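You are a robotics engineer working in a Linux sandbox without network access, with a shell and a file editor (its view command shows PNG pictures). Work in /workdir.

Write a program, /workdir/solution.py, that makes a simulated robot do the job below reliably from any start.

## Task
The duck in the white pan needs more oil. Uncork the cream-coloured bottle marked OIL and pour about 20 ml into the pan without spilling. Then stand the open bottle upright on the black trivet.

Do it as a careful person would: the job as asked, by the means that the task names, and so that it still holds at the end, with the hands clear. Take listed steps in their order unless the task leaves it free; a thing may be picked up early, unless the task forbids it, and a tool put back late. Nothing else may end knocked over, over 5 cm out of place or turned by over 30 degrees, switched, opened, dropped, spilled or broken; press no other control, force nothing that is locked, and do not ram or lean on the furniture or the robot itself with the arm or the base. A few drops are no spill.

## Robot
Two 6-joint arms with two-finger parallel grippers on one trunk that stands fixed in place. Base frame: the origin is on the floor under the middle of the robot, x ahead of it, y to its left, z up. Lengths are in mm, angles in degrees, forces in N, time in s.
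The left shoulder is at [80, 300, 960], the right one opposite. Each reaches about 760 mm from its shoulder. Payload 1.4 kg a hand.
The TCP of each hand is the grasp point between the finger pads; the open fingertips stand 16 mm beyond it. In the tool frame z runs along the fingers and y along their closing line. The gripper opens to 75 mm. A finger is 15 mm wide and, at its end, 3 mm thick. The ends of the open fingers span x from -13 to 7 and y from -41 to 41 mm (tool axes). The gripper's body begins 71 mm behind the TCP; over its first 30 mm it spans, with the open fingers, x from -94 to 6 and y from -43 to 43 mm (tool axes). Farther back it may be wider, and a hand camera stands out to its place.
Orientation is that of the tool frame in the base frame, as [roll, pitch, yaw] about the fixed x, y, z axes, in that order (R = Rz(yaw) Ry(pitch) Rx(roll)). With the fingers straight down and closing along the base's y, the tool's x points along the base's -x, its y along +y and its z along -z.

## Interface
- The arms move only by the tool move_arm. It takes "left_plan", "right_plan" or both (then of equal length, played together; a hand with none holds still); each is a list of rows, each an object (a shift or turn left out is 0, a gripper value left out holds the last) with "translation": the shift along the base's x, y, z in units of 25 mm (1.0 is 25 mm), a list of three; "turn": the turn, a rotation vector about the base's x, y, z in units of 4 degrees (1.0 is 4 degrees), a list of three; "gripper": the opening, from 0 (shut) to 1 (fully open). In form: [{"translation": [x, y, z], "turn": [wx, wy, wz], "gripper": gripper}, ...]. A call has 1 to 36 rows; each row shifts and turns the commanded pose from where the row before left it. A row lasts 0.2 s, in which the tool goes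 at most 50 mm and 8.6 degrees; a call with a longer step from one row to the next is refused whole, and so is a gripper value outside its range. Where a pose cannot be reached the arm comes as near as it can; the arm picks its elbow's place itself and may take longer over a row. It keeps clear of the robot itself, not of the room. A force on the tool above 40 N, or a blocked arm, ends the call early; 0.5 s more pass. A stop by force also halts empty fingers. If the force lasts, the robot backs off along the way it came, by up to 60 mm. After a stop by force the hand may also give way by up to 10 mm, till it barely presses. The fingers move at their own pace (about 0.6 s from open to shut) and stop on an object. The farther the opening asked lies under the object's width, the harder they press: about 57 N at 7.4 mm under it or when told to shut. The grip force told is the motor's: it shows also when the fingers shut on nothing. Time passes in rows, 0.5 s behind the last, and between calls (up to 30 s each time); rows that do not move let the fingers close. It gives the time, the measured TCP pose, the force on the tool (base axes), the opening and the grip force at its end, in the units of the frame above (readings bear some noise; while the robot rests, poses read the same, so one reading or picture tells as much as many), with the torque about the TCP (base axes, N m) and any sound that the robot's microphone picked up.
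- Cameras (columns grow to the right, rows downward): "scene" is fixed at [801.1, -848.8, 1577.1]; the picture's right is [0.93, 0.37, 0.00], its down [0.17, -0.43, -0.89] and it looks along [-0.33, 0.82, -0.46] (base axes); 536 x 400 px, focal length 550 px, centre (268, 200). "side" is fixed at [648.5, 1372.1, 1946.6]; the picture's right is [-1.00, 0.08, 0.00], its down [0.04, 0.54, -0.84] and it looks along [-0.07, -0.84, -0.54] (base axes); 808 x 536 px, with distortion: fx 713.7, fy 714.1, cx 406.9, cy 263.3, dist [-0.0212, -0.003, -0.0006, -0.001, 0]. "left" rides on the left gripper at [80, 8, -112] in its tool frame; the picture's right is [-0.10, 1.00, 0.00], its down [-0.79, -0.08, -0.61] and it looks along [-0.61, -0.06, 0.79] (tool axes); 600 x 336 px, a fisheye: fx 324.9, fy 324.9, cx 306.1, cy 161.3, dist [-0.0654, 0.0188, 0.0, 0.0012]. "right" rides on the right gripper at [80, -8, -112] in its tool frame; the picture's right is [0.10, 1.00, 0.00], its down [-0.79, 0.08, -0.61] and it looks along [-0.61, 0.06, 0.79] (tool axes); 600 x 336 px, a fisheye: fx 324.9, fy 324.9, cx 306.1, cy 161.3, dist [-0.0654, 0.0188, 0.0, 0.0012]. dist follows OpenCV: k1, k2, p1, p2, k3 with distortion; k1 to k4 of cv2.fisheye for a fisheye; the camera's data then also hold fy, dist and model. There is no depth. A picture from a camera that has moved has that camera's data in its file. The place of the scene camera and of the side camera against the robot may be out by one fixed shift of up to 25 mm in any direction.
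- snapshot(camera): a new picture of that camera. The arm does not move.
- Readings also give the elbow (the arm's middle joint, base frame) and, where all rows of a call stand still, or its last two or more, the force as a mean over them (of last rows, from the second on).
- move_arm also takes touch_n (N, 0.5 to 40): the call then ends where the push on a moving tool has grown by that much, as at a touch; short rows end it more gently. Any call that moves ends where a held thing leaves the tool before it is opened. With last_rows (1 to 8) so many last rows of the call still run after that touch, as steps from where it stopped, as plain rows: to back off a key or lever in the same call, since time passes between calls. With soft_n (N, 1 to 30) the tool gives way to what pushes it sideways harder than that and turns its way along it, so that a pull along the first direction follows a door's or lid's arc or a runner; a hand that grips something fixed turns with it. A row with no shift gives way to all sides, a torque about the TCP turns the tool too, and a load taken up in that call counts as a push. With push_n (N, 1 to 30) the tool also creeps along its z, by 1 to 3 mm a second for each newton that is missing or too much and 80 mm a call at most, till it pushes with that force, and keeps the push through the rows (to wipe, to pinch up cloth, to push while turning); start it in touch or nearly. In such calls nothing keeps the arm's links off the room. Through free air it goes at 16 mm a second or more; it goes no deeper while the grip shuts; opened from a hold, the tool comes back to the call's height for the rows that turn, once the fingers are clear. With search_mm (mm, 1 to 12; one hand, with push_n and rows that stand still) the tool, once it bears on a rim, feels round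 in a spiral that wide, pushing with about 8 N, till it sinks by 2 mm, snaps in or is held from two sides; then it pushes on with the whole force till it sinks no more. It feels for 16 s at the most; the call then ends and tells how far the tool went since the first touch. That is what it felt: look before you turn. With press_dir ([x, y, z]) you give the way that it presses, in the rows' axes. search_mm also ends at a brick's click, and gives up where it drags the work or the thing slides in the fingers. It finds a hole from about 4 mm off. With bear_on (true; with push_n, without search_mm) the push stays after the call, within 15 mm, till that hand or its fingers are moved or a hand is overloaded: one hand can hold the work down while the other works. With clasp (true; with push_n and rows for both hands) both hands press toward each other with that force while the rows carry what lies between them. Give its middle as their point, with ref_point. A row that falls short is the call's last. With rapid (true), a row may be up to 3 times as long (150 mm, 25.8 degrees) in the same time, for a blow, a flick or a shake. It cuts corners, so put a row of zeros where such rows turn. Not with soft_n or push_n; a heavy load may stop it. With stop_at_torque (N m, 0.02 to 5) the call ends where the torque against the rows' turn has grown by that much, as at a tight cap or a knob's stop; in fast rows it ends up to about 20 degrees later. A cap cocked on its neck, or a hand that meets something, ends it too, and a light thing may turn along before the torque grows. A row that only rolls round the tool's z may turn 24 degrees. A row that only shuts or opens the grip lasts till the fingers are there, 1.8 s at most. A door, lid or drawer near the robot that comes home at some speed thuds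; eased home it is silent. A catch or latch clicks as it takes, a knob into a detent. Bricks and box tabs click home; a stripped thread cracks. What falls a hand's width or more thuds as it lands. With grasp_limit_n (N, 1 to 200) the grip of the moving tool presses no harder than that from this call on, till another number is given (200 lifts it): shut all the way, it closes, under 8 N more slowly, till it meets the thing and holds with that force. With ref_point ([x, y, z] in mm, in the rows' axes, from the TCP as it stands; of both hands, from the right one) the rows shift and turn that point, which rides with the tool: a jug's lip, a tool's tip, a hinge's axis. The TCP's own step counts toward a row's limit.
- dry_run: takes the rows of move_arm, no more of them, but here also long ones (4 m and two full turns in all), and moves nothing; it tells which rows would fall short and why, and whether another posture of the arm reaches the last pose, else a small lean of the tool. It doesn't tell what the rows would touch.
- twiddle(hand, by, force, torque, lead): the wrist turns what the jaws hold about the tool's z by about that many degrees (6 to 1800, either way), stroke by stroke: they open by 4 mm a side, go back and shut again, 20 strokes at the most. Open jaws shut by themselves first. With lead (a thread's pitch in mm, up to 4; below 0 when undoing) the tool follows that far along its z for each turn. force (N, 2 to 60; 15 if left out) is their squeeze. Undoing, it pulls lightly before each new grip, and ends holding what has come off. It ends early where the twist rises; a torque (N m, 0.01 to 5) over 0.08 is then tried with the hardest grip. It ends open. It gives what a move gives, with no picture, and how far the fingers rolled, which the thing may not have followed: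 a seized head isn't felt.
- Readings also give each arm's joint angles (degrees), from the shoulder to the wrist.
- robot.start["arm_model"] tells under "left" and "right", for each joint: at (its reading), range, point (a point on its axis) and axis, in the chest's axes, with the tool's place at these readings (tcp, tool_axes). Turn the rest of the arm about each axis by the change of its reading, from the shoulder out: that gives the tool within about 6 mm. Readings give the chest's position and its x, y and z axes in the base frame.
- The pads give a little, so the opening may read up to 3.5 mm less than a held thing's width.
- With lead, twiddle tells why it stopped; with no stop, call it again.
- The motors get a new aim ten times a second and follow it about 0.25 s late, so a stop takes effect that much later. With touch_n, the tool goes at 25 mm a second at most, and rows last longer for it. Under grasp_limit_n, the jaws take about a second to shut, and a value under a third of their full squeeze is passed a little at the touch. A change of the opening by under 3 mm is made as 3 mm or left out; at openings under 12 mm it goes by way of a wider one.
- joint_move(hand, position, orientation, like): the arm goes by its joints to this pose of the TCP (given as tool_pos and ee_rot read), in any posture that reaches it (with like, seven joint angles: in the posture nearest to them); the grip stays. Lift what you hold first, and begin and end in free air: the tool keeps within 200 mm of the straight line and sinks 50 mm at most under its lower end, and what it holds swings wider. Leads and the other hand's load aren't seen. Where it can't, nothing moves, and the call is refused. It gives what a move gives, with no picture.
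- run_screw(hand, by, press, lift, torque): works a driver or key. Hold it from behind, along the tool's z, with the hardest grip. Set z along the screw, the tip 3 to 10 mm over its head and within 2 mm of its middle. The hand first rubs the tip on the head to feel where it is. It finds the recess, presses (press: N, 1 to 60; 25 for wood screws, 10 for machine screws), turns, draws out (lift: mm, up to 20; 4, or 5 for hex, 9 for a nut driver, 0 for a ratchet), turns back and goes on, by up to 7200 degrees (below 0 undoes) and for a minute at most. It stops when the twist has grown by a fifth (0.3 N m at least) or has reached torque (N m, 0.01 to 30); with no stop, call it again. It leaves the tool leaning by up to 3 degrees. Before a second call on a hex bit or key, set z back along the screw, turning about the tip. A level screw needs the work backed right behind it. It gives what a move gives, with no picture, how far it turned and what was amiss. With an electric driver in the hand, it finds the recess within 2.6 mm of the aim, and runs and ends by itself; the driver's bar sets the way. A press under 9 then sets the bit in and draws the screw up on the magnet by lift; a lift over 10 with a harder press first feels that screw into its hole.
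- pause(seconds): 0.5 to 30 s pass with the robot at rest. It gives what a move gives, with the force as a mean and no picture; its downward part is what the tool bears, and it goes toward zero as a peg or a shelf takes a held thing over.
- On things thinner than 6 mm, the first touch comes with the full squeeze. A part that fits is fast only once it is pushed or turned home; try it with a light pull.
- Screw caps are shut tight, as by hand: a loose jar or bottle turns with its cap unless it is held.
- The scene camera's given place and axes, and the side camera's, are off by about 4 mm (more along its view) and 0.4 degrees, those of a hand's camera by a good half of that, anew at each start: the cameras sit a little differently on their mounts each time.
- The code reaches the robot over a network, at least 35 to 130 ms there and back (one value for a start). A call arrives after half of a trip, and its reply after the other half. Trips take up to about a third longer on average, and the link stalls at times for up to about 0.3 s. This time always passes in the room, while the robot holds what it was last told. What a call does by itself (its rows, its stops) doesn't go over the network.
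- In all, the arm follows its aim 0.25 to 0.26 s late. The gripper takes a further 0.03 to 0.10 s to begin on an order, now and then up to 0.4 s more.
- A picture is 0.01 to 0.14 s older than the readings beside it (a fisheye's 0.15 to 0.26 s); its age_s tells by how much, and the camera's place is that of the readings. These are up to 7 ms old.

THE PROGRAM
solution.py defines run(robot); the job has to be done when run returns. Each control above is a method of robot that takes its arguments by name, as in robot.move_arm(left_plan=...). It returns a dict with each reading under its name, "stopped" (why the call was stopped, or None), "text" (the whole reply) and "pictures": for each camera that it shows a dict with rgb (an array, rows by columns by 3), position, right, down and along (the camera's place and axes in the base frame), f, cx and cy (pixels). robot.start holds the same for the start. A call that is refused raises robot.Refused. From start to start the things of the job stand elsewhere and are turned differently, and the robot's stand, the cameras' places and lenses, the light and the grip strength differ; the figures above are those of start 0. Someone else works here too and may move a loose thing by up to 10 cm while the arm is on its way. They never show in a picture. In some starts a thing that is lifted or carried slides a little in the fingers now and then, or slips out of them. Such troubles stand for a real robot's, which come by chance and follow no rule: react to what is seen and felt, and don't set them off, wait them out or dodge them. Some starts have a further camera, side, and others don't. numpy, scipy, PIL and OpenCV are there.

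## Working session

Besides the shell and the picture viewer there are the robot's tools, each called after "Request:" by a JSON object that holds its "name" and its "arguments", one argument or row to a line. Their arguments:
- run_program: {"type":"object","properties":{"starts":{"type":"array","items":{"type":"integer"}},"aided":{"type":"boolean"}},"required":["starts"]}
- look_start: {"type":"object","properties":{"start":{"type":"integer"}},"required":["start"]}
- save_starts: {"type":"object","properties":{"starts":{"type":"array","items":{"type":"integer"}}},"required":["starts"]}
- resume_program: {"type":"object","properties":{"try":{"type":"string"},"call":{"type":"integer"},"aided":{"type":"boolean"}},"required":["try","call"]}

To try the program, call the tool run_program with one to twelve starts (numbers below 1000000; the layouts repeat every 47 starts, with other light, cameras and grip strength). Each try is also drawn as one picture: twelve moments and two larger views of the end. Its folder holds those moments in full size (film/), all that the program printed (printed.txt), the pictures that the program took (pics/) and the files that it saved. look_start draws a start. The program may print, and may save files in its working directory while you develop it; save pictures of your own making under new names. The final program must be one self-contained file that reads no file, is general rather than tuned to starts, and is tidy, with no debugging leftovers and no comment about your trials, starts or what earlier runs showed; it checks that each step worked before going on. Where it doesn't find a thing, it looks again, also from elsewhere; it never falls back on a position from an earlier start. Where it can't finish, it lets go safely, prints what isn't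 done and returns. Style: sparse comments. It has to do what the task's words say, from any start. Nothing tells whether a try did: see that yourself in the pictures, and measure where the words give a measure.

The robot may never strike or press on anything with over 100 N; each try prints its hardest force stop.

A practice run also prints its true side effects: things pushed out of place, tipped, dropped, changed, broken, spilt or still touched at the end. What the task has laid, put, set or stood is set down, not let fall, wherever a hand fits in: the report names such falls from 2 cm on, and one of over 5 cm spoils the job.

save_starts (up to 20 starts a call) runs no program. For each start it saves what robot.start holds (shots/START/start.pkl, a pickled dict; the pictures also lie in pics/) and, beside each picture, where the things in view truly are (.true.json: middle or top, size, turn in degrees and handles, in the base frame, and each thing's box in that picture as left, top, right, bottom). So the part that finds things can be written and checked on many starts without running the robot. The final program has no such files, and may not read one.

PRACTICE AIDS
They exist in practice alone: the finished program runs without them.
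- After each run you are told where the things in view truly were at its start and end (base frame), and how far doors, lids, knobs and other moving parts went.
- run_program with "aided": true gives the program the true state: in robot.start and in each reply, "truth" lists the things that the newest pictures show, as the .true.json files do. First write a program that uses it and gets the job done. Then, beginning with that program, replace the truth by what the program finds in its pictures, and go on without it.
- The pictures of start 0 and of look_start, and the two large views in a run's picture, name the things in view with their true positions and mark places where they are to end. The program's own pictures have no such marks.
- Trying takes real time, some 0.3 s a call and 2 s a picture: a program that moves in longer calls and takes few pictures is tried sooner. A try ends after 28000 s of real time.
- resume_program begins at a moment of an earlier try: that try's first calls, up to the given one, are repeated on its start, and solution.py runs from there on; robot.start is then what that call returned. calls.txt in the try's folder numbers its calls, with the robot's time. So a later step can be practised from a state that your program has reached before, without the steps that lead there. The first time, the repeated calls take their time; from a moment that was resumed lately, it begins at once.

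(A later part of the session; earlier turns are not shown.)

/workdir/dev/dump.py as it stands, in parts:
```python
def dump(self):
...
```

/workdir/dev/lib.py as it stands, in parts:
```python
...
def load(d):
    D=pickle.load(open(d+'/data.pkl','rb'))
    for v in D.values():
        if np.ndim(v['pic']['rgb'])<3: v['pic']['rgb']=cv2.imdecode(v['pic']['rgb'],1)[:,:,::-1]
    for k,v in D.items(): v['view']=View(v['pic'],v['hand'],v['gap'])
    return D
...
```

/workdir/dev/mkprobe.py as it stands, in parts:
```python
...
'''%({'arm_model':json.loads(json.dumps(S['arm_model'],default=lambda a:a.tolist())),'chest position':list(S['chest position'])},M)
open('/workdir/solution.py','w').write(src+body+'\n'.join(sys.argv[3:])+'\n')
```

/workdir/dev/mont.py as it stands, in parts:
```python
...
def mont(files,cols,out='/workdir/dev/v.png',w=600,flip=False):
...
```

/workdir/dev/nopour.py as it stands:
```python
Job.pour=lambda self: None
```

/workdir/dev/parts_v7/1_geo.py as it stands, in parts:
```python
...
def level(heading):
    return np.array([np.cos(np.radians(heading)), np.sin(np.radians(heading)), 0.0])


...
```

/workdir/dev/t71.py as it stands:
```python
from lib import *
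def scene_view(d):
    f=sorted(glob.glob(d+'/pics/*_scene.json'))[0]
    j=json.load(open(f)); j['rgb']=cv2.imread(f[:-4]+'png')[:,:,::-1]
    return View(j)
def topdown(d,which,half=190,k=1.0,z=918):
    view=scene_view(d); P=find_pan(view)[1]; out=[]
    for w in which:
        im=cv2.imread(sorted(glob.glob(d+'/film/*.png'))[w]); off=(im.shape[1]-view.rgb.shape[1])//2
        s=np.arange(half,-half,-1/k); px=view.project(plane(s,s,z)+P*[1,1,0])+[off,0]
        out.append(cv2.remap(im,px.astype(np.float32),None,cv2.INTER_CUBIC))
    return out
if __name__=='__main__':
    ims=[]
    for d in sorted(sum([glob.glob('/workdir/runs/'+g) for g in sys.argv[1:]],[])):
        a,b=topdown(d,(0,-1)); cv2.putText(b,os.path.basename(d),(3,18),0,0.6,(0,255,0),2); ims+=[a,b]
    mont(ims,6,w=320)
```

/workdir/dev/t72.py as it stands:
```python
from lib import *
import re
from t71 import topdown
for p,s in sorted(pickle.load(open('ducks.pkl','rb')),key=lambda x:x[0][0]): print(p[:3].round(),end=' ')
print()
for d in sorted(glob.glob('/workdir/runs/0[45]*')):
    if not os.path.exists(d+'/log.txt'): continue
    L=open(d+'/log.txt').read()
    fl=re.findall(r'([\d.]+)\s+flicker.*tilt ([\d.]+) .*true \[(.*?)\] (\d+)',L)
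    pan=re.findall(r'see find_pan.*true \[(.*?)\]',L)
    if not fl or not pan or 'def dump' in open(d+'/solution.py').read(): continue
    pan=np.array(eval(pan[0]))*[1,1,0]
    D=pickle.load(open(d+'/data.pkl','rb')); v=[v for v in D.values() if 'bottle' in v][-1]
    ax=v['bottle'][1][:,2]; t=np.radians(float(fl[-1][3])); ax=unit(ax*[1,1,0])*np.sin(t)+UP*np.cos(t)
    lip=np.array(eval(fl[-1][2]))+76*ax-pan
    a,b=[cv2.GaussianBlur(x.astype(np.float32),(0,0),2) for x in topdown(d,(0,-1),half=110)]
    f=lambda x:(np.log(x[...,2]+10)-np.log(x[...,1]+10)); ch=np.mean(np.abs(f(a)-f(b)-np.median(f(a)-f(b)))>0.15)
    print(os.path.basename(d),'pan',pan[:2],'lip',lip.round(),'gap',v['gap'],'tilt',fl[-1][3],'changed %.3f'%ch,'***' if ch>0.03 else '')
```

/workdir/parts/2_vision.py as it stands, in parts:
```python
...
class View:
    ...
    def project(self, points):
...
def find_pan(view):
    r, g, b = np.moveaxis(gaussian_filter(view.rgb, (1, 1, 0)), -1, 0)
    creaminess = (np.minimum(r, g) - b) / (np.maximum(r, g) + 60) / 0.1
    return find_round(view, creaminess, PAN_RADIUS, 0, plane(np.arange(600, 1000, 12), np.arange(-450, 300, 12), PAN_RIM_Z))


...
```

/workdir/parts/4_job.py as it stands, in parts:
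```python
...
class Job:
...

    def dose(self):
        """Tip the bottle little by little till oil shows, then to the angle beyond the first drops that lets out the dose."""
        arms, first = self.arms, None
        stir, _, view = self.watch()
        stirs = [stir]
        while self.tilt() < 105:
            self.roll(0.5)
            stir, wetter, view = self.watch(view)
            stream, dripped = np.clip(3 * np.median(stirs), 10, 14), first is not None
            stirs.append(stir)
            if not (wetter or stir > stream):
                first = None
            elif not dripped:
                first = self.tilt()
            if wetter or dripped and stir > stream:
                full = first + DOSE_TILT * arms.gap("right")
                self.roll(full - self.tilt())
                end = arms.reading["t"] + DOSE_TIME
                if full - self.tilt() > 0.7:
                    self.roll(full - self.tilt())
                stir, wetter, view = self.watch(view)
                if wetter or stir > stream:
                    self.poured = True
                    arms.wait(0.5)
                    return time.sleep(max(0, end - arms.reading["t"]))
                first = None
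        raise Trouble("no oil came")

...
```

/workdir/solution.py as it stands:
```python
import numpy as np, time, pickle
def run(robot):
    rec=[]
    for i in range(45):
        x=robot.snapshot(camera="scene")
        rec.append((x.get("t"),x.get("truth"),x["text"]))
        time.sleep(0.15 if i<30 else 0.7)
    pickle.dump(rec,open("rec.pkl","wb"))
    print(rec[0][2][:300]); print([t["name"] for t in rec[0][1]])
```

```bash
cd /workdir/dev && timeout 560 python t72.py 2>&1 | cut -c1-900
```

```text
[-105.  -26.  921.] [-102.   64.  924.] [-90. -80. 921.] [-85.   3. 919.] [-80. -44. 923.] [-79.  66. 920.] [-72. 103. 924.] [-66. -98. 924.] [-66. -60. 920.] [-64.  76. 920.] [-61. -13. 918.] [ -50. -108.  921.] [-42. -84. 922.] [-10. -89. 925.] [ -9. -60. 918.] [ -5. -32. 922.] [   4. -114.  924.] [ 12.   1. 918.] [ 18. -45. 924.] [ 22. -90. 919.] [  33. -105.  924.] [ 36. -58. 923.] [ 63. -62. 922.] 
041_start10 pan [770. -60.] lip [-40. -38. 999.] gap 42.6 tilt 92 changed 0.075 ***
041_start15 pan [ 820. -210.] lip [ -64.   -4. 1032.] gap 42.7 tilt 89 changed 0.057 ***
041_start19 pan [770. -10.] lip [ -63.  -62. 1028.] gap 48.6 tilt 97 changed 0.565 ***
041_start20 pan [ 770. -160.] lip [ -67.  -24. 1028.] gap 48.3 tilt 91 changed 0.342 ***
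042_start10 pan [770. -60.] lip [-47. -39. 995.] gap 42.6 tilt 90 changed 0.366 ***
042_start19 pan [770. -10.] lip [ -55.  -62. 1022.] gap 48.6 tilt 89 changed 0.448 ***
042_start20 pan [ 770. -160.] lip [ -73.  -20. 1040.] gap 48.5 tilt 92 changed 0.427 ***
042_start22 pan [ 770. -110.] lip [ -51.  -26. 1038.] gap 42.7 tilt 87 changed 0.060 ***
046_start10 pan [770. -60.] lip [-33.  33. 998.] gap 42.6 tilt 92 changed 0.407 ***
046_start20 pan [ 770. -160.] lip [ -20.   23. 1033.] gap 48.5 tilt 92 changed 0.051 ***
046_start25 pan [770. -10.] lip [ -47.   22. 1008.] gap 42.6 tilt 90 changed 0.205 ***
046_start31 pan [ 820. -210.] lip [ -39.   32. 1008.] gap 48.6 tilt 92 changed 0.087 ***
046_start4 pan [770.  40.] lip [ -67.    5. 1027.] gap 48.4 tilt 91 changed 0.082 ***
046_start8 pan [770.  40.] lip [-71.  17. 997.] gap 48.5 tilt 92 changed 0.044 ***
047_start23 pan [ 770. -110.] lip [-206.   -4. 1041.] gap 48.4 tilt 92 changed 0.136 ***
047_start24 pan [ 770. -160.] lip [-210.   47. 1045.] gap 48.3 tilt 92 changed 0.001 
047_start26 pan [770. -60.] lip [-194.  -60. 1039.] gap 48.4 tilt 90 changed 0.007 
047_start27 pan [770. -60.] lip [-211.  -51. 1038.] gap 42.7 tilt 91 changed 0.010 
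047_start28 pan [770. -10.] lip [-203. -102. 1044.] gap 42.8 tilt 93 changed 0.018 
047_start29 pan [770. -10.] lip [-206. -103. 1039.] gap 48.6 tilt 92 changed 0.001 
047_start30 pan [ 770. -160.] lip [-214.   45. 1043.] gap 42.6 tilt 90 changed 0.000 
047_start32 pan [ 770. -160.] lip [-187.   43. 1038.] gap 48.6 tilt 92 changed 0.019 
050_start47 pan [770. -60.] lip [ -96.   20. 1047.] gap 42.4 tilt 90 changed 0.420 ***
050_start48 pan [ 770. -110.] lip [ -40.   88. 1025.] gap 48.4 tilt 90 changed 0.120 ***
050_start49 pan [770. -60.] lip [ -96.   18. 1046.] gap 48.7 tilt 91 changed 0.130 ***
050_start51 pan [770.  40.] lip [ -95.   22. 1037.] gap 48.6 tilt 88 changed 0.298 ***
050_start54 pan [ 820. -210.] lip [-105.   18. 1056.] gap 42.7 tilt 91 changed 0.069 ***
050_start58 pan [ 770. -160.] lip [ -19.   87. 1024.] gap 48.3 tilt 90 changed 0.419 ***
050_start60 pan [ 770. -160.] lip [ -27.   86. 1029.] gap 48.6 tilt 89 changed 0.047 ***
050_start61 pan [ 770. -160.] lip [ -17.   92. 1033.] gap 42.5 tilt 87 changed 0.132 ***
050_start64 pan [ 770. -160.] lip [ -21.   83. 1034.] gap 42.7 tilt 88 changed 0.145 ***
050_start68 pan [ 770. -110.] lip [ -40.   79. 1030.] gap 42.5 tilt 92 changed 0.410 ***
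050_start75 pan [770. -10.] lip [ -94.   31. 1019.] gap 42.7 tilt 104 changed 0.567 ***
050_start82 pan [770. -60.] lip [ -98.   23. 1042.] gap 42.9 tilt 87 changed 0.067 ***
051_start100 pan [770. -60.] lip [ -26.   -5. 1022.] gap 48.4 tilt 89 changed 0.042 ***
051_start101 pan [ 820. -210.] lip [ -44.  -14. 1037.] gap 42.8 tilt 88 changed 0.038 ***
051_start104 pan [770. -60.] lip [ -30.   -6. 1027.] gap 42.7 tilt 90 changed 0.046 ***
051_start105 pan [ 770. -160.] lip [ -27.  -15. 1041.] gap 42.6 tilt 92 changed 0.071 ***
051_start106 pan [770. -60.] lip [ -26.  -22. 1042.] gap 48.6 tilt 87 changed 0.429 ***
051_start110 pan [770. -60.] lip [ -23.  -15. 1043.] gap 48.4 tilt 86 changed 0.055 ***
051_start94 pan [770. -60.] lip [ -33.  -11. 1038.] gap 42.8 tilt 88 changed 0.182 ***
051_start95 pan [ 770. -110.] lip [ -31.   -9. 1031.] gap 48.5 tilt 92 changed 0.401 ***
051_start96 pan [770. -60.] lip [ -32.  -21. 1040.] gap 48.6 tilt 90 changed 0.459 ***
051_start97 pan [770. -60.] lip [ -30.  -12. 1025.] gap 42.7 tilt 90 changed 0.032 ***
051_start98 pan [770.  40.] lip [ -61.  -26. 1032.] gap 48.5 tilt 91 changed 0.445 ***
051_start99 pan [770. -60.] lip [ -21.  -29. 1049.] gap 42.6 tilt 86 changed 0.038 ***
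052_start141 pan [770. -60.] lip [-220.  -73. 1047.] gap 42.8 tilt 86 changed 0.016 
052_start142 pan [ 770. -110.] lip [-211.  -27. 1042.] gap 48.6 tilt 89 changed 0.050 ***
052_start143 pan [770. -60.] lip [-204.  -77. 1052.] gap 48.5 tilt 82 changed 0.040 ***
052_start144 pan [770. -60.] lip [-209.  -82. 1040.] gap 42.6 tilt 90 changed 0.039 ***
052_start146 pan [770. -60.] lip [-200.  -71. 1048.] gap 42.7 tilt 89 changed 0.035 ***
052_start147 pan [770. -60.] lip [-199.  -79. 1045.] gap 48.4 tilt 89 changed 0.042 ***
052_start151 pan [770. -60.] lip [-193.  -75. 1035.] gap 42.6 tilt 92 changed 0.199 ***
052_start152 pan [ 770. -160.] lip [-211.   22. 1032.] gap 42.6 tilt 105 changed 0.000 
052_start153 pan [770. -60.] lip [-208.  -73. 1045.] gap 48.6 tilt 88 changed 0.038 ***
053_start188 pan [770. -60.] lip [ -38.   -9. 1043.] gap 42.8 tilt 89 changed 0.053 ***
053_start189 pan [ 770. -110.] lip [ -33.   -6. 1042.] gap 48.6 tilt 94 changed 0.147 ***
053_start192 pan [770.  40.] lip [ -63.  -19. 1025.] gap 48.7 tilt 93 changed 0.083 ***
053_start193 pan [770. -60.] lip [ -29.  -33. 1050.] gap 48.6 tilt 94 changed 0.067 ***
053_start195 pan [ 820. -210.] lip [ -51.   -7. 1026.] gap 42.8 tilt 93 changed 0.406 ***
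053_start197 pan [ 820. -210.] lip [ -39.   -5. 1029.] gap 48.4 tilt 94 changed 0.054 ***
053_start199 pan [ 770. -160.] lip [ -28.   -6. 1042.] gap 42.7 tilt 91 changed 0.043 ***
053_start204 pan [770. -60.] lip [ -25.  -10. 1035.] gap 48.5 tilt 91 changed 0.431 ***
053_start207 pan [770. -10.] lip [ -48.  -18. 1033.] gap 48.5 tilt 92 changed 0.049 ***
053_start210 pan [ 770. -110.] lip [ -23.   -3. 1038.] gap 42.7 tilt 91 changed 0.054 ***
053_start223 pan [770. -60.] lip [ -41.   -2. 1031.] gap 42.9 tilt 91 changed 0.060 ***
053_start225 pan [770. -60.] lip [ -26.    3. 1015.] gap 42.6 tilt 93 changed 0.052 ***
```

```bash
cd /workdir && for s in 1012 39 42 43 45 40 41 46 1013; do echo -n "$s: "; grep -v snapshot runs/059_start$s/calls.txt | grep -B3 -A1 pause | tail -5 | tr '\n' ';'; echo; done
cat > dev/p_onset.py <<'E'
import numpy as np, time, pickle
from scipy.spatial.transform import Rotation as Ro
def run(robot):
    rec=[]; S={'x':robot.start}
    def look(n,dt,cams=("right",)):
        for i in range(n):
            for c in cams:
                x=robot.snapshot(camera=c); rec.append((c,[t['centre']+[t['yaw'],t['tilt']] for t in x.get("truth") if t['name']=='duck piece'],x['pictures'][c]['rgb']))
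            time.sleep(dt)
    def roll(a,n):
        z=Ro.from_euler('xyz',S['x']['right_ee_rot'],degrees=True).as_matrix()[:,2]
        S['x']=robot.move_arm(right_plan=[{'turn':(-a*z/4/n).tolist()}]*n); print('t',S['x']['t'],len(rec))
    print(robot.start['t'])
    look(8,0.12)
    roll(-16,3)
    look(30,0.15)
    S['x']=robot.pause(seconds=0.5); print(S['x']['t'])
    pickle.dump(rec,open("rec.pkl","wb"))
E
cp dev/p_onset.py solution.py
```

```text
1012: 343 163.6 s move_arm;349 165.1 s move_arm;355 166.7 s move_arm;361 168.3 s pause;362 172.4 s move_arm;
39: 280 218.1 s move_arm;286 220.0 s move_arm;292 221.9 s move_arm;298 223.9 s pause;299 227.5 s move_arm;
42: 243 136.9 s move_arm;249 138.4 s move_arm;255 140.1 s move_arm;261 141.9 s pause;262 145.7 s move_arm;
43: 267 179.5 s move_arm;273 181.7 s move_arm;279 183.9 s move_arm;285 186.2 s pause;286 189.8 s move_arm;
45: 324 224.9 s move_arm;330 226.5 s move_arm;336 228.1 s move_arm;342 229.9 s pause;343 233.7 s move_arm;
40: 206 140.5 s move_arm;212 142.3 s move_arm;218 144.2 s move_arm;224 146.2 s pause;225 149.8 s move_arm;
41: 286 179.2 s move_arm;292 181.0 s move_arm;293 182.0 s move_arm;299 183.8 s pause;300 187.5 s move_arm;
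46: 241 143.8 s move_arm;247 145.5 s move_arm;253 147.1 s move_arm;259 148.8 s pause;260 152.7 s move_arm;
1013: 245 160.2 s move_arm;251 162.3 s move_arm;257 164.5 s move_arm;263 166.7 s pause;264 170.3 s move_arm;
```

Request:
{"name": "resume_program", "arguments": {
  "try": "059_start42",
  "call": 255,
  "aided": true
}}

```text
start 42: the program ran to its end; ended at 150 s after 40 calls; force stops 0; side effects: oil tipped; oil is still touched; picture: runs/067_start42/film.png
truly, at the start (base frame, mm): oil bottle middle [477.0, -104.0, 976.0], turned -32.0 degrees; shallow casserole pan middle [770.0, -60.0, 934.0], turned -90.0 degrees; trivet top [440.0, 187.0, 918.0], turned 89.0 degrees; trivet middle [440.0, 187.0, 909.0], turned 89.0 degrees; hob power key middle [624.0, 60.0, 905.0], slid to -0.0 (shut 0.0, open 2.0); cork stopper middle [477.0, -104.0, 1055.0], turned -32.0 degrees; top drawer unit drawer middle [640.0, 400.0, 777.0], slid to 0.0 (shut 0.0, open 635.0); slotted turner middle [758.0, 267.0, 916.0], turned -2.0 degrees; steel mixing bowl middle [715.0, 450.0, 950.0], turned -90.0 degrees
truly, at the end (base frame, mm): oil bottle middle [764.0, -147.0, 1053.0], turned -41.0 degrees; shallow casserole pan middle [770.0, -60.0, 934.0], turned -90.0 degrees; trivet top [440.0, 187.0, 918.0], turned 89.0 degrees; duck piece middle [760.0, -149.0, 925.0], turned -90.0 degrees; duck piece middle [761.0, -120.0, 918.0], turned -90.0 degrees; duck piece middle [728.0, -144.0, 922.0], turned -90.0 degrees; duck piece middle [704.0, -158.0, 924.0], turned -90.0 degrees; duck piece middle [788.0, -105.0, 924.0], turned -90.0 degrees; duck piece middle [774.0, -174.0, 924.0], turned -90.0 degrees; duck piece middle [765.0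, -92.0, 922.0], turned -90.0 degrees; duck piece middle [792.0, -150.0, 919.0], turned -90.0 degrees; duck piece middle [704.0, -120.0, 920.0], turned -90.0 degrees; duck piece middle [720.0, -168.0, 921.0], turned -90.0 degrees; duck piece middle [806.0, -118.0, 923.0], turned -90.0 degrees; duck piece middle [803.0, -165.0, 924.0], turned -90.0 degrees; duck piece middle [690.0, -104.0, 923.0], turned -90.0 degrees
truly, parts that move: hob power key slides from 0 (shut) to 2 (open) mm: -0 at the start, -0 to -0 on the way, -0 at the end; top drawer unit drawer slides from 0 (shut) to 635 (open) mm: 0 at the start, 0 to 0 on the way, 0 at the end; middle zone key slides from 0 (shut) to 2 (open) mm: -0 at the start, -0 to -0 on the way, -0 at the end; right zone key slides from 0 (shut) to 2 (open) mm: -0 at the start, -0 to -0 on the way, -0 at the end; left zone key slides from 0 (shut) to 2 (open) mm: -0 at the start, -0 to -0 on the way, -0 at the end; plus key slides from 0 (shut) to 2 (open) mm: -0 at the start, -0 to -0 on the way, -0 at the end; minus key slides from 0 (shut) to 2 (open) mm: -0 at the start, -0 to -0 on the way, -0 at the end
140.1
t 143.0 8
150.0
```

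```bash
cd /workdir/dev && cat > t75.py <<'E'
from lib import *
R=pickle.load(open('/workdir/runs/%s/rec.pkl'%sys.argv[1],'rb'))
idx=[int(a) for a in sys.argv[2].split(',')]
ims=[]
for i in idx:
    im=np.rot90(np.asarray(R[i][2])[:,300:,2::-1],-1).copy(); cv2.putText(im,str(i),(3,18),0,0.6,(0,255,0),2); ims.append(im)
mont(ims,4,w=470)
for i,r in enumerate(R):
    mv=[d for d in r[1] if abs(d[3]+90)>1.5 or d[4]>1.5]
    if mv: print(i,[[int(x) for x in d] for d in mv][:4])
E
python t75.py 067_start42 0,3,7,8,12,18,26,37
```

```text
(no output)
```

View /workdir/dev/v.png

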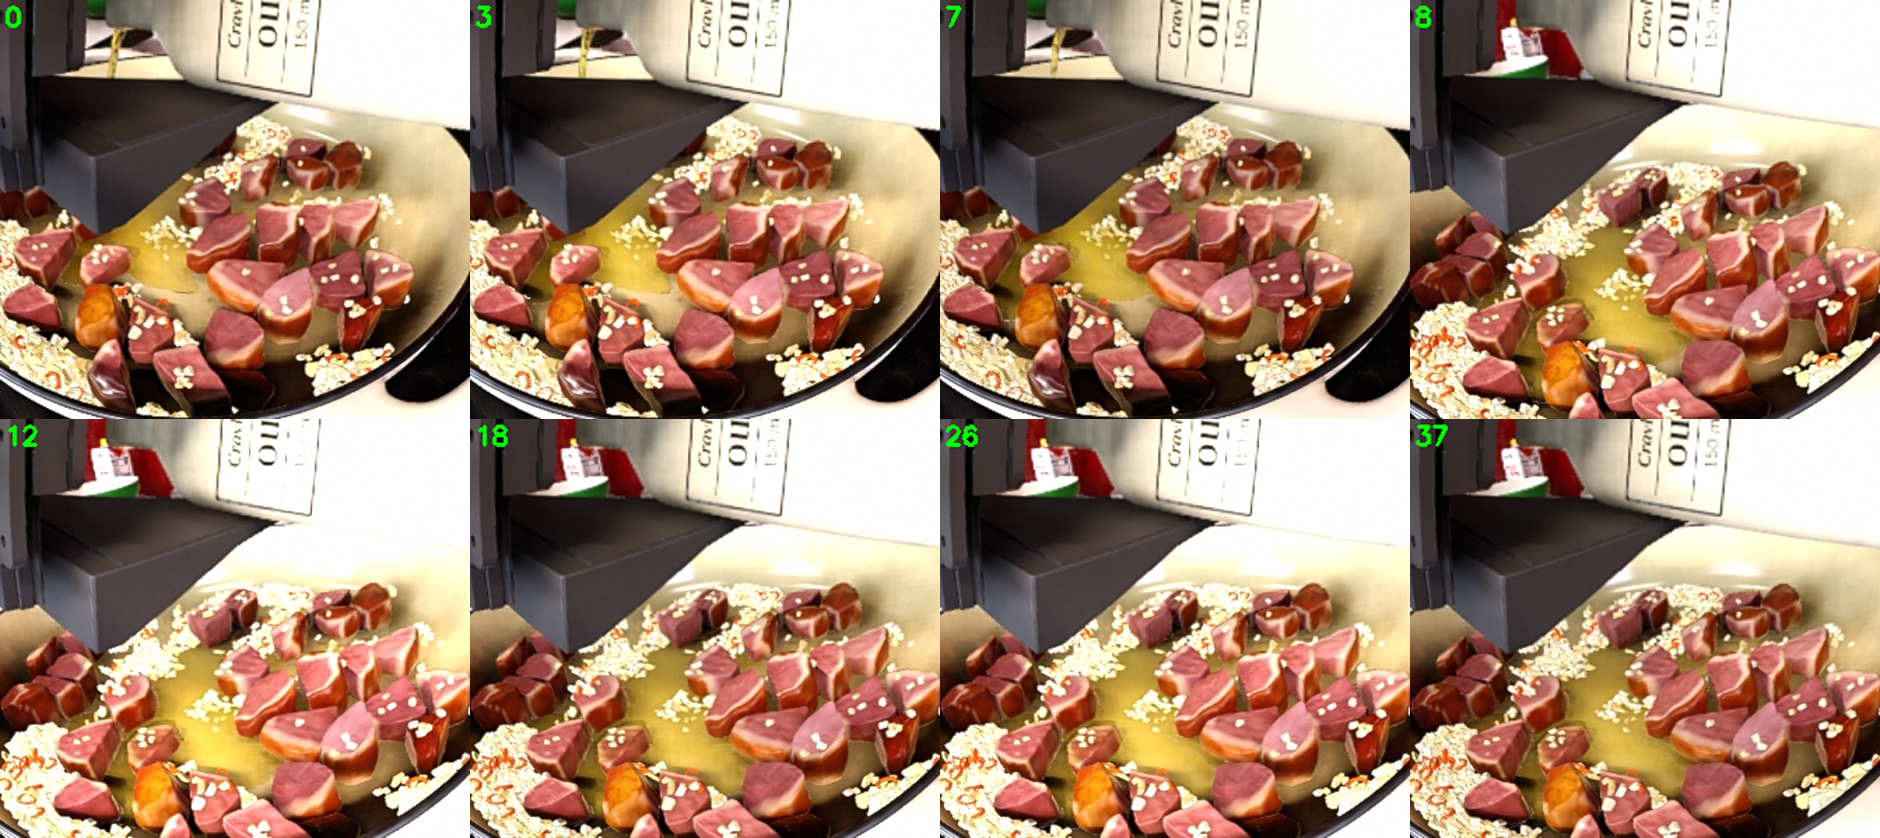

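```bash
cd /workdir && cat > dev/p_onset.py <<'E'
import numpy as np, time, pickle
from scipy.spatial.transform import Rotation as Ro
def run(robot):
    rec=[]; S={'x':robot.start}
    def look(n,dt,cams=("right",)):
        for i in range(n):
            for c in cams:
                x=robot.snapshot(camera=c); D=[t['centre']+[t['yaw'],t['tilt']] for t in x.get("truth") if t['name']=='duck piece']
                rec.append((c,D,x['pictures'][c]['rgb'])); print(sum(abs(d[3]+90)>1.5 or d[4]>1.5 for d in D),end=' ')
            time.sleep(dt)
    def roll(a,n,shift=(0,0,0)):
        z=Ro.from_euler('xyz',S['x']['right_ee_rot'],degrees=True).as_matrix()[:,2]
        S['x']=robot.move_arm(right_plan=[{'turn':(-a*z/4/n).tolist(),'translation':(np.array(shift)/25/n).tolist()}]*n); print('| t',S['x']['t'],'#',len(rec))
    print(robot.start['t'])
    look(4,0.35)
    roll(-16,3)
    look(10,0.6)
    roll(-40,7,(0,0,80)); roll(-35,8,(-150,-50,50))
    look(4,2.5,("scene",))
    pickle.dump(rec,open("rec.pkl","wb"))
E
cp dev/p_onset.py solution.py
```

```text
(no output)
```

Request:
{"name": "resume_program", "arguments": {
  "try": "059_start1012",
  "call": 355,
  "aided": true
}}

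```text
start 1012: the program ran to its end; ended at 187 s after 21 calls; force stops 0; side effects: oil is still touched; picture: runs/068_start1012/film.png
truly, at the start (base frame, mm): oil bottle middle [422.0, -93.0, 976.0], turned 178.0 degrees; shallow casserole pan middle [770.0, -10.0, 934.0], turned -90.0 degrees; trivet top [409.0, 249.0, 918.0], turned -106.0 degrees; trivet middle [409.0, 249.0, 909.0], turned -106.0 degrees; hob power key middle [624.0, 110.0, 905.0], slid to -0.0 (shut 0.0, open 2.0); cork stopper middle [422.0, -93.0, 1055.0], turned 178.0 degrees; minus key middle [624.0, 65.0, 905.0], slid to -0.0 (shut 0.0, open 2.0); slotted turner middle [758.0, 317.0, 916.0], turned -2.0 degrees; plus key middle [624.0, 25.0, 905.0], slid to -0.0 (shut 0.0, open 2.0); top drawer unit drawer middle [640.0, 450.0, 777.0], slid to 0.0 (shut 0.0, open 635.0)
truly, at the end (base frame, mm): oil bottle middle [614.0, -128.0, 1116.0], turned -156.0 degrees; shallow casserole pan middle [770.0, -10.0, 934.0], turned -90.0 degrees; trivet top [409.0, 249.0, 918.0], turned -106.0 degrees; duck piece middle [680.0, -90.0, 921.0], turned -90.0 degrees; middle zone key middle [624.0, -95.0, 905.0], slid to -0.0 (shut 0.0, open 2.0); right zone key middle [624.0, -150.0, 905.0], slid to -0.0 (shut 0.0, open 2.0); duck piece middle [704.0, -108.0, 924.0], turned -90.0 degrees; duck piece middle [665.0, -36.0, 921.0], turned -90.0 degrees; duck piece middle [690.0, -54.0, 923.0], turned -90.0 degrees; duck piece middle [704.0, -70.0, 920.0], turned -90.0 degrees; left zone key middle [624.0, -40.0, 905.0], slid to -0.0 (shut 0.0, open 2.0); duck piece middle [720.0, -118.0, 921.0], turned -90.0 degrees; duck piece middle [728.0, -94.0, 922.0], turned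 -90.0 degrees; duck piece middle [685.0, -7.0, 919.0], turned -90.0 degrees; duck piece middle [709.0, -23.0, 918.0], turned -90.0 degrees; trivet middle [409.0, 249.0, 909.0], turned -106.0 degrees
truly, parts that move: hob power key slides from 0 (shut) to 2 (open) mm: -0 at the start, -0 to -0 on the way, -0 at the end; minus key slides from 0 (shut) to 2 (open) mm: -0 at the start, -0 to -0 on the way, -0 at the end; plus key slides from 0 (shut) to 2 (open) mm: -0 at the start, -0 to -0 on the way, -0 at the end; top drawer unit drawer slides from 0 (shut) to 635 (open) mm: 0 at the start, 0 to 0 on the way, 0 at the end; right zone key slides from 0 (shut) to 2 (open) mm: -0 at the start, -0 to -0 on the way, -0 at the end; middle zone key slides from 0 (shut) to 2 (open) mm: -0 at the start, -0 to -0 on the way, -0 at the end; left zone key slides from 0 (shut) to 2 (open) mm: -0 at the start, -0 to -0 on the way, -0 at the end
166.7
0 0 0 0 | t 169.6 # 4
0 0 0 0 0 0 0 0 0 0 | t 177.4 # 14
| t 179.6 # 14
0 0 0 0
```

Request:
{"name": "resume_program", "arguments": {
  "try": "059_start39",
  "call": 292,
  "aided": true
}}

```text
start 39: the program ran to its end; ended at 244 s after 21 calls; force stops 0; side effects: oil is still touched; picture: runs/069_start39/film.png
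truly, at the start (base frame, mm): oil bottle middle [507.0, -112.0, 976.0], turned 134.0 degrees; shallow casserole pan middle [770.0, -60.0, 934.0], turned -90.0 degrees; trivet top [469.0, 82.0, 918.0], turned 85.0 degrees; trivet middle [469.0, 82.0, 909.0], turned 85.0 degrees; hob power key middle [624.0, 60.0, 905.0], slid to -0.0 (shut 0.0, open 2.0); top drawer unit drawer middle [640.0, 400.0, 777.0], slid to 0.0 (shut 0.0, open 635.0); cork stopper middle [507.0, -112.0, 1055.0], turned 134.0 degrees; slotted turner middle [758.0, 267.0, 916.0], turned -2.0 degrees; steel mixing bowl middle [715.0, 450.0, 950.0], turned -90.0 degrees; minus key middle [624.0, 15.0, 905.0], slid to -0.0 (shut 0.0, open 2.0)
truly, at the end (base frame, mm): oil bottle middle [611.0, -170.0, 1116.0], turned 103.0 degrees; shallow casserole pan middle [770.0, -60.0, 934.0], turned -90.0 degrees; trivet top [469.0, 82.0, 918.0], turned 85.0 degrees; duck piece middle [680.0, -140.0, 921.0], turned -90.0 degrees; middle zone key middle [624.0, -145.0, 905.0], slid to -0.0 (shut 0.0, open 2.0); duck piece middle [704.0, -158.0, 924.0], turned -90.0 degrees; right zone key middle [624.0, -200.0, 905.0], slid to -0.0 (shut 0.0, open 2.0); duck piece middle [665.0, -86.0, 921.0], turned -90.0 degrees; duck piece middle [690.0, -104.0, 923.0], turned -90.0 degrees; left zone key middle [624.0, -90.0, 905.0], slid to -0.0 (shut 0.0, open 2.0); duck piece middle [704.0, -120.0, 920.0], turned -90.0 degrees; duck piece middle [720.0, -168.0, 921.0], turned -90.0 degrees; duck piece middle [728.0, -144.0, 922.0], turned -90.0 degrees; duck piece middle [685.0, -57.0, 919.0], turned -90.0 degrees; duck piece middle [709.0, -73.0, 918.0], turned -90.0 degrees; duck piece middle [760.0, -149.0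, 925.0], turned -90.0 degrees
truly, parts that move: hob power key slides from 0 (shut) to 2 (open) mm: -0 at the start, -0 to -0 on the way, -0 at the end; top drawer unit drawer slides from 0 (shut) to 635 (open) mm: 0 at the start, 0 to 0 on the way, 0 at the end; minus key slides from 0 (shut) to 2 (open) mm: -0 at the start, -0 to -0 on the way, -0 at the end; middle zone key slides from 0 (shut) to 2 (open) mm: -0 at the start, -0 to -0 on the way, -0 at the end; right zone key slides from 0 (shut) to 2 (open) mm: -0 at the start, -0 to -0 on the way, -0 at the end; left zone key slides from 0 (shut) to 2 (open) mm: -0 at the start, -0 to -0 on the way, -0 at the end; plus key slides from 0 (shut) to 2 (open) mm: -0 at the start, -0 to -0 on the way, -0 at the end
221.9
0 0 0 0 | t 224.9 # 4
0 0 0 0 0 0 0 0 0 0 | t 233.8 # 14
| t 236.0 # 14
0 0 0 0
```

Request:
{"name": "resume_program", "arguments": {
  "try": "059_start43",
  "call": 279,
  "aided": true
}}

```text
start 43: the program ran to its end; ended at 207 s after 21 calls; force stops 0; side effects: oil is still touched; picture: runs/070_start43/film.png
truly, at the start (base frame, mm): oil bottle middle [442.0, -184.0, 976.0], turned -162.0 degrees; shallow casserole pan middle [770.0, -60.0, 934.0], turned -90.0 degrees; trivet top [438.0, 134.0, 918.0], turned 41.0 degrees; trivet middle [438.0, 134.0, 909.0], turned 41.0 degrees; cork stopper middle [442.0, -184.0, 1055.0], turned -162.0 degrees; hob power key middle [624.0, 60.0, 905.0], slid to -0.0 (shut 0.0, open 2.0); top drawer unit drawer middle [640.0, 400.0, 777.0], slid to 0.0 (shut 0.0, open 635.0); slotted turner middle [758.0, 267.0, 916.0], turned -2.0 degrees; steel mixing bowl middle [715.0, 450.0, 950.0], turned -90.0 degrees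; minus key middle [624.0, 15.0, 905.0], slid to -0.0 (shut 0.0, open 2.0)
truly, at the end (base frame, mm): oil bottle middle [607.0, -182.0, 1143.0], turned -167.0 degrees; shallow casserole pan middle [770.0, -60.0, 934.0], turned -90.0 degrees; trivet top [438.0, 134.0, 918.0], turned 41.0 degrees; right zone key middle [624.0, -200.0, 905.0], slid to -0.0 (shut 0.0, open 2.0); middle zone key middle [624.0, -145.0, 905.0], slid to -0.0 (shut 0.0, open 2.0); duck piece middle [704.0, -154.0, 924.0], turned -91.0 degrees; duck piece middle [688.0, -130.0, 921.0], turned -120.0 degrees; duck piece middle [672.0, -89.0, 921.0], turned -107.0 degrees; duck piece middle [719.0, -170.0, 921.0], turned -85.0 degrees; left zone key middle [624.0, -90.0, 905.0], slid to -0.0 (shut 0.0, open 2.0); duck piece middle [700.0, -93.0, 925.0], turned 42.0 degrees; duck piece middle [719.0, -123.0, 923.0], turned 47.0 degrees; duck piece middle [747.0, -149.0, 923.0], turned -137.0 degrees; duck piece middle [746.0, -100.0, 932.0], turned 119.0 degrees; trivet middle [438.0, 134.0, 909.0], turned 41.0 degrees; duck piece middle [734.0, -73.0, 928.0], turned 59.0 degrees
truly, parts that move: hob power key slides from 0 (shut) to 2 (open) mm: -0 at the start, -0 to -0 on the way, -0 at the end; top drawer unit drawer slides from 0 (shut) to 635 (open) mm: 0 at the start, 0 to 0 on the way, 0 at the end; minus key slides from 0 (shut) to 2 (open) mm: -0 at the start, -0 to -0 on the way, -0 at the end; right zone key slides from 0 (shut) to 2 (open) mm: -0 at the start, -0 to -0 on the way, -0 at the end; middle zone key slides from 0 (shut) to 2 (open) mm: -0 at the start, -0 to -0 on the way, -0 at the end; left zone key slides from 0 (shut) to 2 (open) mm: -0 at the start, -0 to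 -0 on the way, -0 at the end; plus key slides from 0 (shut) to 2 (open) mm: -0 at the start, -0 to -0 on the way, -0 at the end
183.9
0 0 0 0 | t 187.2 # 4
0 0 0 0 0 0 2 3 4 6 | t 196.3 # 14
| t 198.6 # 14
6 8 9 8
```

Request:
{"name": "resume_program", "arguments": {
  "try": "059_start45",
  "call": 336,
  "aided": true
}}

```text
start 45: the program ran to its end; ended at 249 s after 21 calls; force stops 0; side effects: oil is still touched; picture: runs/071_start45/film.png
truly, at the start (base frame, mm): oil bottle middle [549.0, -188.0, 976.0], turned 3.0 degrees; shallow casserole pan middle [770.0, -110.0, 934.0], turned -90.0 degrees; trivet top [448.0, 117.0, 918.0], turned 67.0 degrees; trivet middle [448.0, 117.0, 909.0], turned 67.0 degrees; cork stopper middle [549.0, -188.0, 1055.0], turned 3.0 degrees; top drawer unit drawer middle [640.0, 350.0, 777.0], slid to 0.0 (shut 0.0, open 635.0); steel mixing bowl middle [715.0, 400.0, 950.0], turned -90.0 degrees; slotted turner middle [758.0, 217.0, 916.0], turned -2.0 degrees; hob power key middle [624.0, 10.0, 905.0], slid to -0.0 (shut 0.0, open 2.0)
truly, at the end (base frame, mm): oil bottle middle [619.0, -218.0, 1143.0], turned 5.0 degrees; shallow casserole pan middle [770.0, -110.0, 934.0], turned -90.0 degrees; trivet top [448.0, 117.0, 918.0], turned 67.0 degrees; duck piece middle [680.0, -190.0, 921.0], turned -90.0 degrees; duck piece middle [704.0, -208.0, 924.0], turned -90.0 degrees; middle zone key middle [624.0, -195.0, 905.0], slid to -0.0 (shut 0.0, open 2.0); right zone key middle [624.0, -250.0, 905.0], slid to -0.0 (shut 0.0, open 2.0); duck piece middle [665.0, -136.0, 921.0], turned -90.0 degrees; duck piece middle [690.0, -154.0, 923.0], turned -90.0 degrees; duck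 piece middle [704.0, -170.0, 920.0], turned -90.0 degrees; duck piece middle [720.0, -218.0, 921.0], turned -90.0 degrees; left zone key middle [624.0, -140.0, 905.0], slid to -0.0 (shut 0.0, open 2.0); duck piece middle [728.0, -194.0, 922.0], turned -90.0 degrees; duck piece middle [685.0, -107.0, 919.0], turned -90.0 degrees; duck piece middle [709.0, -123.0, 918.0], turned -90.0 degrees; trivet middle [448.0, 117.0, 909.0], turned 67.0 degrees
truly, parts that move: top drawer unit drawer slides from 0 (shut) to 635 (open) mm: 0 at the start, 0 to 0 on the way, 0 at the end; hob power key slides from 0 (shut) to 2 (open) mm: -0 at the start, -0 to -0 on the way, -0 at the end; middle zone key slides from 0 (shut) to 2 (open) mm: -0 at the start, -0 to -0 on the way, -0 at the end; right zone key slides from 0 (shut) to 2 (open) mm: -0 at the start, -0 to -0 on the way, -0 at the end; left zone key slides from 0 (shut) to 2 (open) mm: -0 at the start, -0 to -0 on the way, -0 at the end; plus key slides from 0 (shut) to 2 (open) mm: -0 at the start, -0 to -0 on the way, -0 at the end; minus key slides from 0 (shut) to 2 (open) mm: -0 at the start, -0 to -0 on the way, -0 at the end
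228.1
0 0 0 0 | t 230.9 # 4
0 0 0 0 0 0 0 0 0 0 | t 239.4 # 14
| t 241.6 # 14
0 0 0 0
```

```bash
cd /workdir/runs && for d in 068* 069* 070* 071*; do echo "== $d"; cat $d/printed.txt; done
```

```text
== 068_start1012
166.7
0 0 0 0 | t 169.6 # 4
0 0 0 0 0 0 0 0 0 0 | t 177.4 # 14
| t 179.6 # 14
0 0 0 0 == 069_start39
221.9
0 0 0 0 | t 224.9 # 4
0 0 0 0 0 0 0 0 0 0 | t 233.8 # 14
| t 236.0 # 14
0 0 0 0 == 070_start43
183.9
0 0 0 0 | t 187.2 # 4
0 0 0 0 0 0 2 3 4 6 | t 196.3 # 14
| t 198.6 # 14
6 8 9 8 == 071_start45
228.1
0 0 0 0 | t 230.9 # 4
0 0 0 0 0 0 0 0 0 0 | t 239.4 # 14
| t 241.6 # 14
0 0 0 0 
```

```bash
cd /workdir/dev && python t75.py 070_start43 3,4,7,8,9,10,11,13 | cut -c1-200 | head -8
```

```text
10 [[767, -93, 922, -92, 0], [808, -120, 923, -87, 0]]
11 [[767, -96, 923, -94, 1], [808, -124, 924, -77, 1], [713, -80, 921, -96, 12]]
12 [[762, -123, 919, -92, 2], [767, -97, 922, -96, 0], [809, -125, 924, -62, 4], [693, -104, 924, -91, 3]]
13 [[761, -124, 919, -93, 2], [792, -151, 919, -92, 0], [767, -97, 922, -96, 0], [811, -130, 925, -52, 3]]
14 [[694, -103, 925, -75, 1], [716, -125, 924, -81, 75], [729, -144, 922, -105, 0], [684, -74, 921, -108, 85]]
15 [[684, -127, 921, -113, 18], [719, -170, 921, -84, 0], [693, -98, 924, -86, 4], [674, -83, 922, -89, 88]]
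16 [[703, -158, 924, -88, 0], [686, -130, 922, -111, 110], [672, -90, 921, -133, 84], [693, -100, 926, -55, 1]]
17 [[689, -130, 921, -121, 24], [672, -89, 921, -105, 88], [719, -170, 921, -85, 0], [700, -92, 925, 41, 9]]
```

View /workdir/dev/v.png

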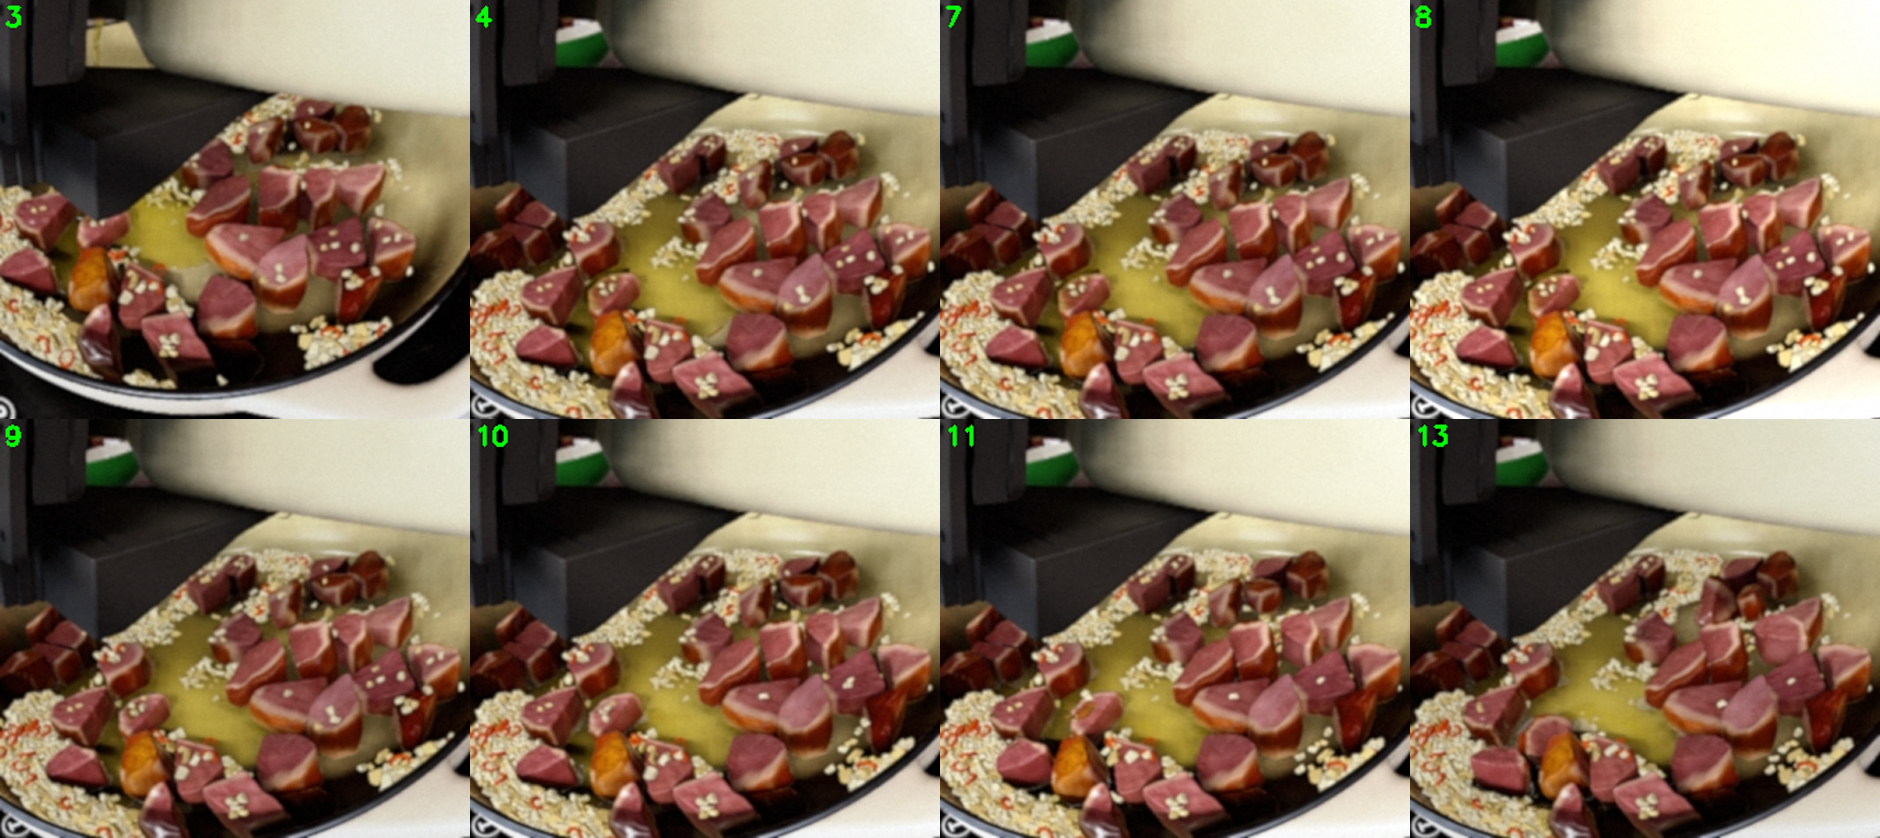

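```bash
cd /workdir/dev && cat > t76.py <<'E'
from lib import *
from t71 import scene_view
from multiprocessing import Pool
def pink(im):
    b,g,r=[cv2.GaussianBlur(im[...,i].astype(np.float32),(0,0),0.7) for i in range(3)]
    return (r>1.3*g)&(r>1.2*b)&(r>60)
def one(d):
    src=open(d+'/solution.py').read()
    if 'def dump' in src or 'Job.pour=' in src or 'def dose' not in src or not glob.glob(d+'/pics/*_scene.json'): return None
    view=scene_view(d); P=find_pan(view)[1]; F=sorted(glob.glob(d+'/film/*.png'))
    a,b=cv2.imread(F[0]),cv2.imread(F[-1]); off=(a.shape[1]-view.rgb.shape[1])//2
    old=pink(a)
    for f in F[1:4]: old|=pink(cv2.imread(f))
    new=(pink(b)&~(cv2.dilate(old.astype(np.uint8),np.ones((5,5)))>0)).astype(np.uint8)
    ring=np.array([P+152*level(t) for t in range(0,360,10)]); m=np.zeros_like(new)
    cv2.fillPoly(m,[(view.project(ring)+[off,0]).astype(np.int32)],1); new[m>0]=0
    n,l,st,c=cv2.connectedComponentsWithStats(new); out=[]
    for i in range(1,n):
        if st[i,4]>=8:
            x,y=c[i].astype(int); im=cv2.copyMakeBorder(b,40,40,40,40,0)[y:y+80,x:x+80]; im=cv2.resize(im,(160,160),interpolation=cv2.INTER_CUBIC)
            cv2.putText(im,os.path.basename(d).replace('start','s'),(2,12),0,0.45,(0,255,0),1); out.append(im)
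    return out
if __name__=='__main__':
    D=sorted(sum([glob.glob('/workdir/runs/'+g) for g in sys.argv[1:]],[]))
    with Pool(2) as p: R=p.map(one,D)
    print('pours',sum(r is not None for r in R),'blobs',sum(len(r) for r in R if r))
    ims=[i for r in R if r for i in r[:2]]
    if ims: mont(ims,12,w=160)
E
timeout 550 python t76.py '04*' '05*'
```

```text
pours 120 blobs 175
```

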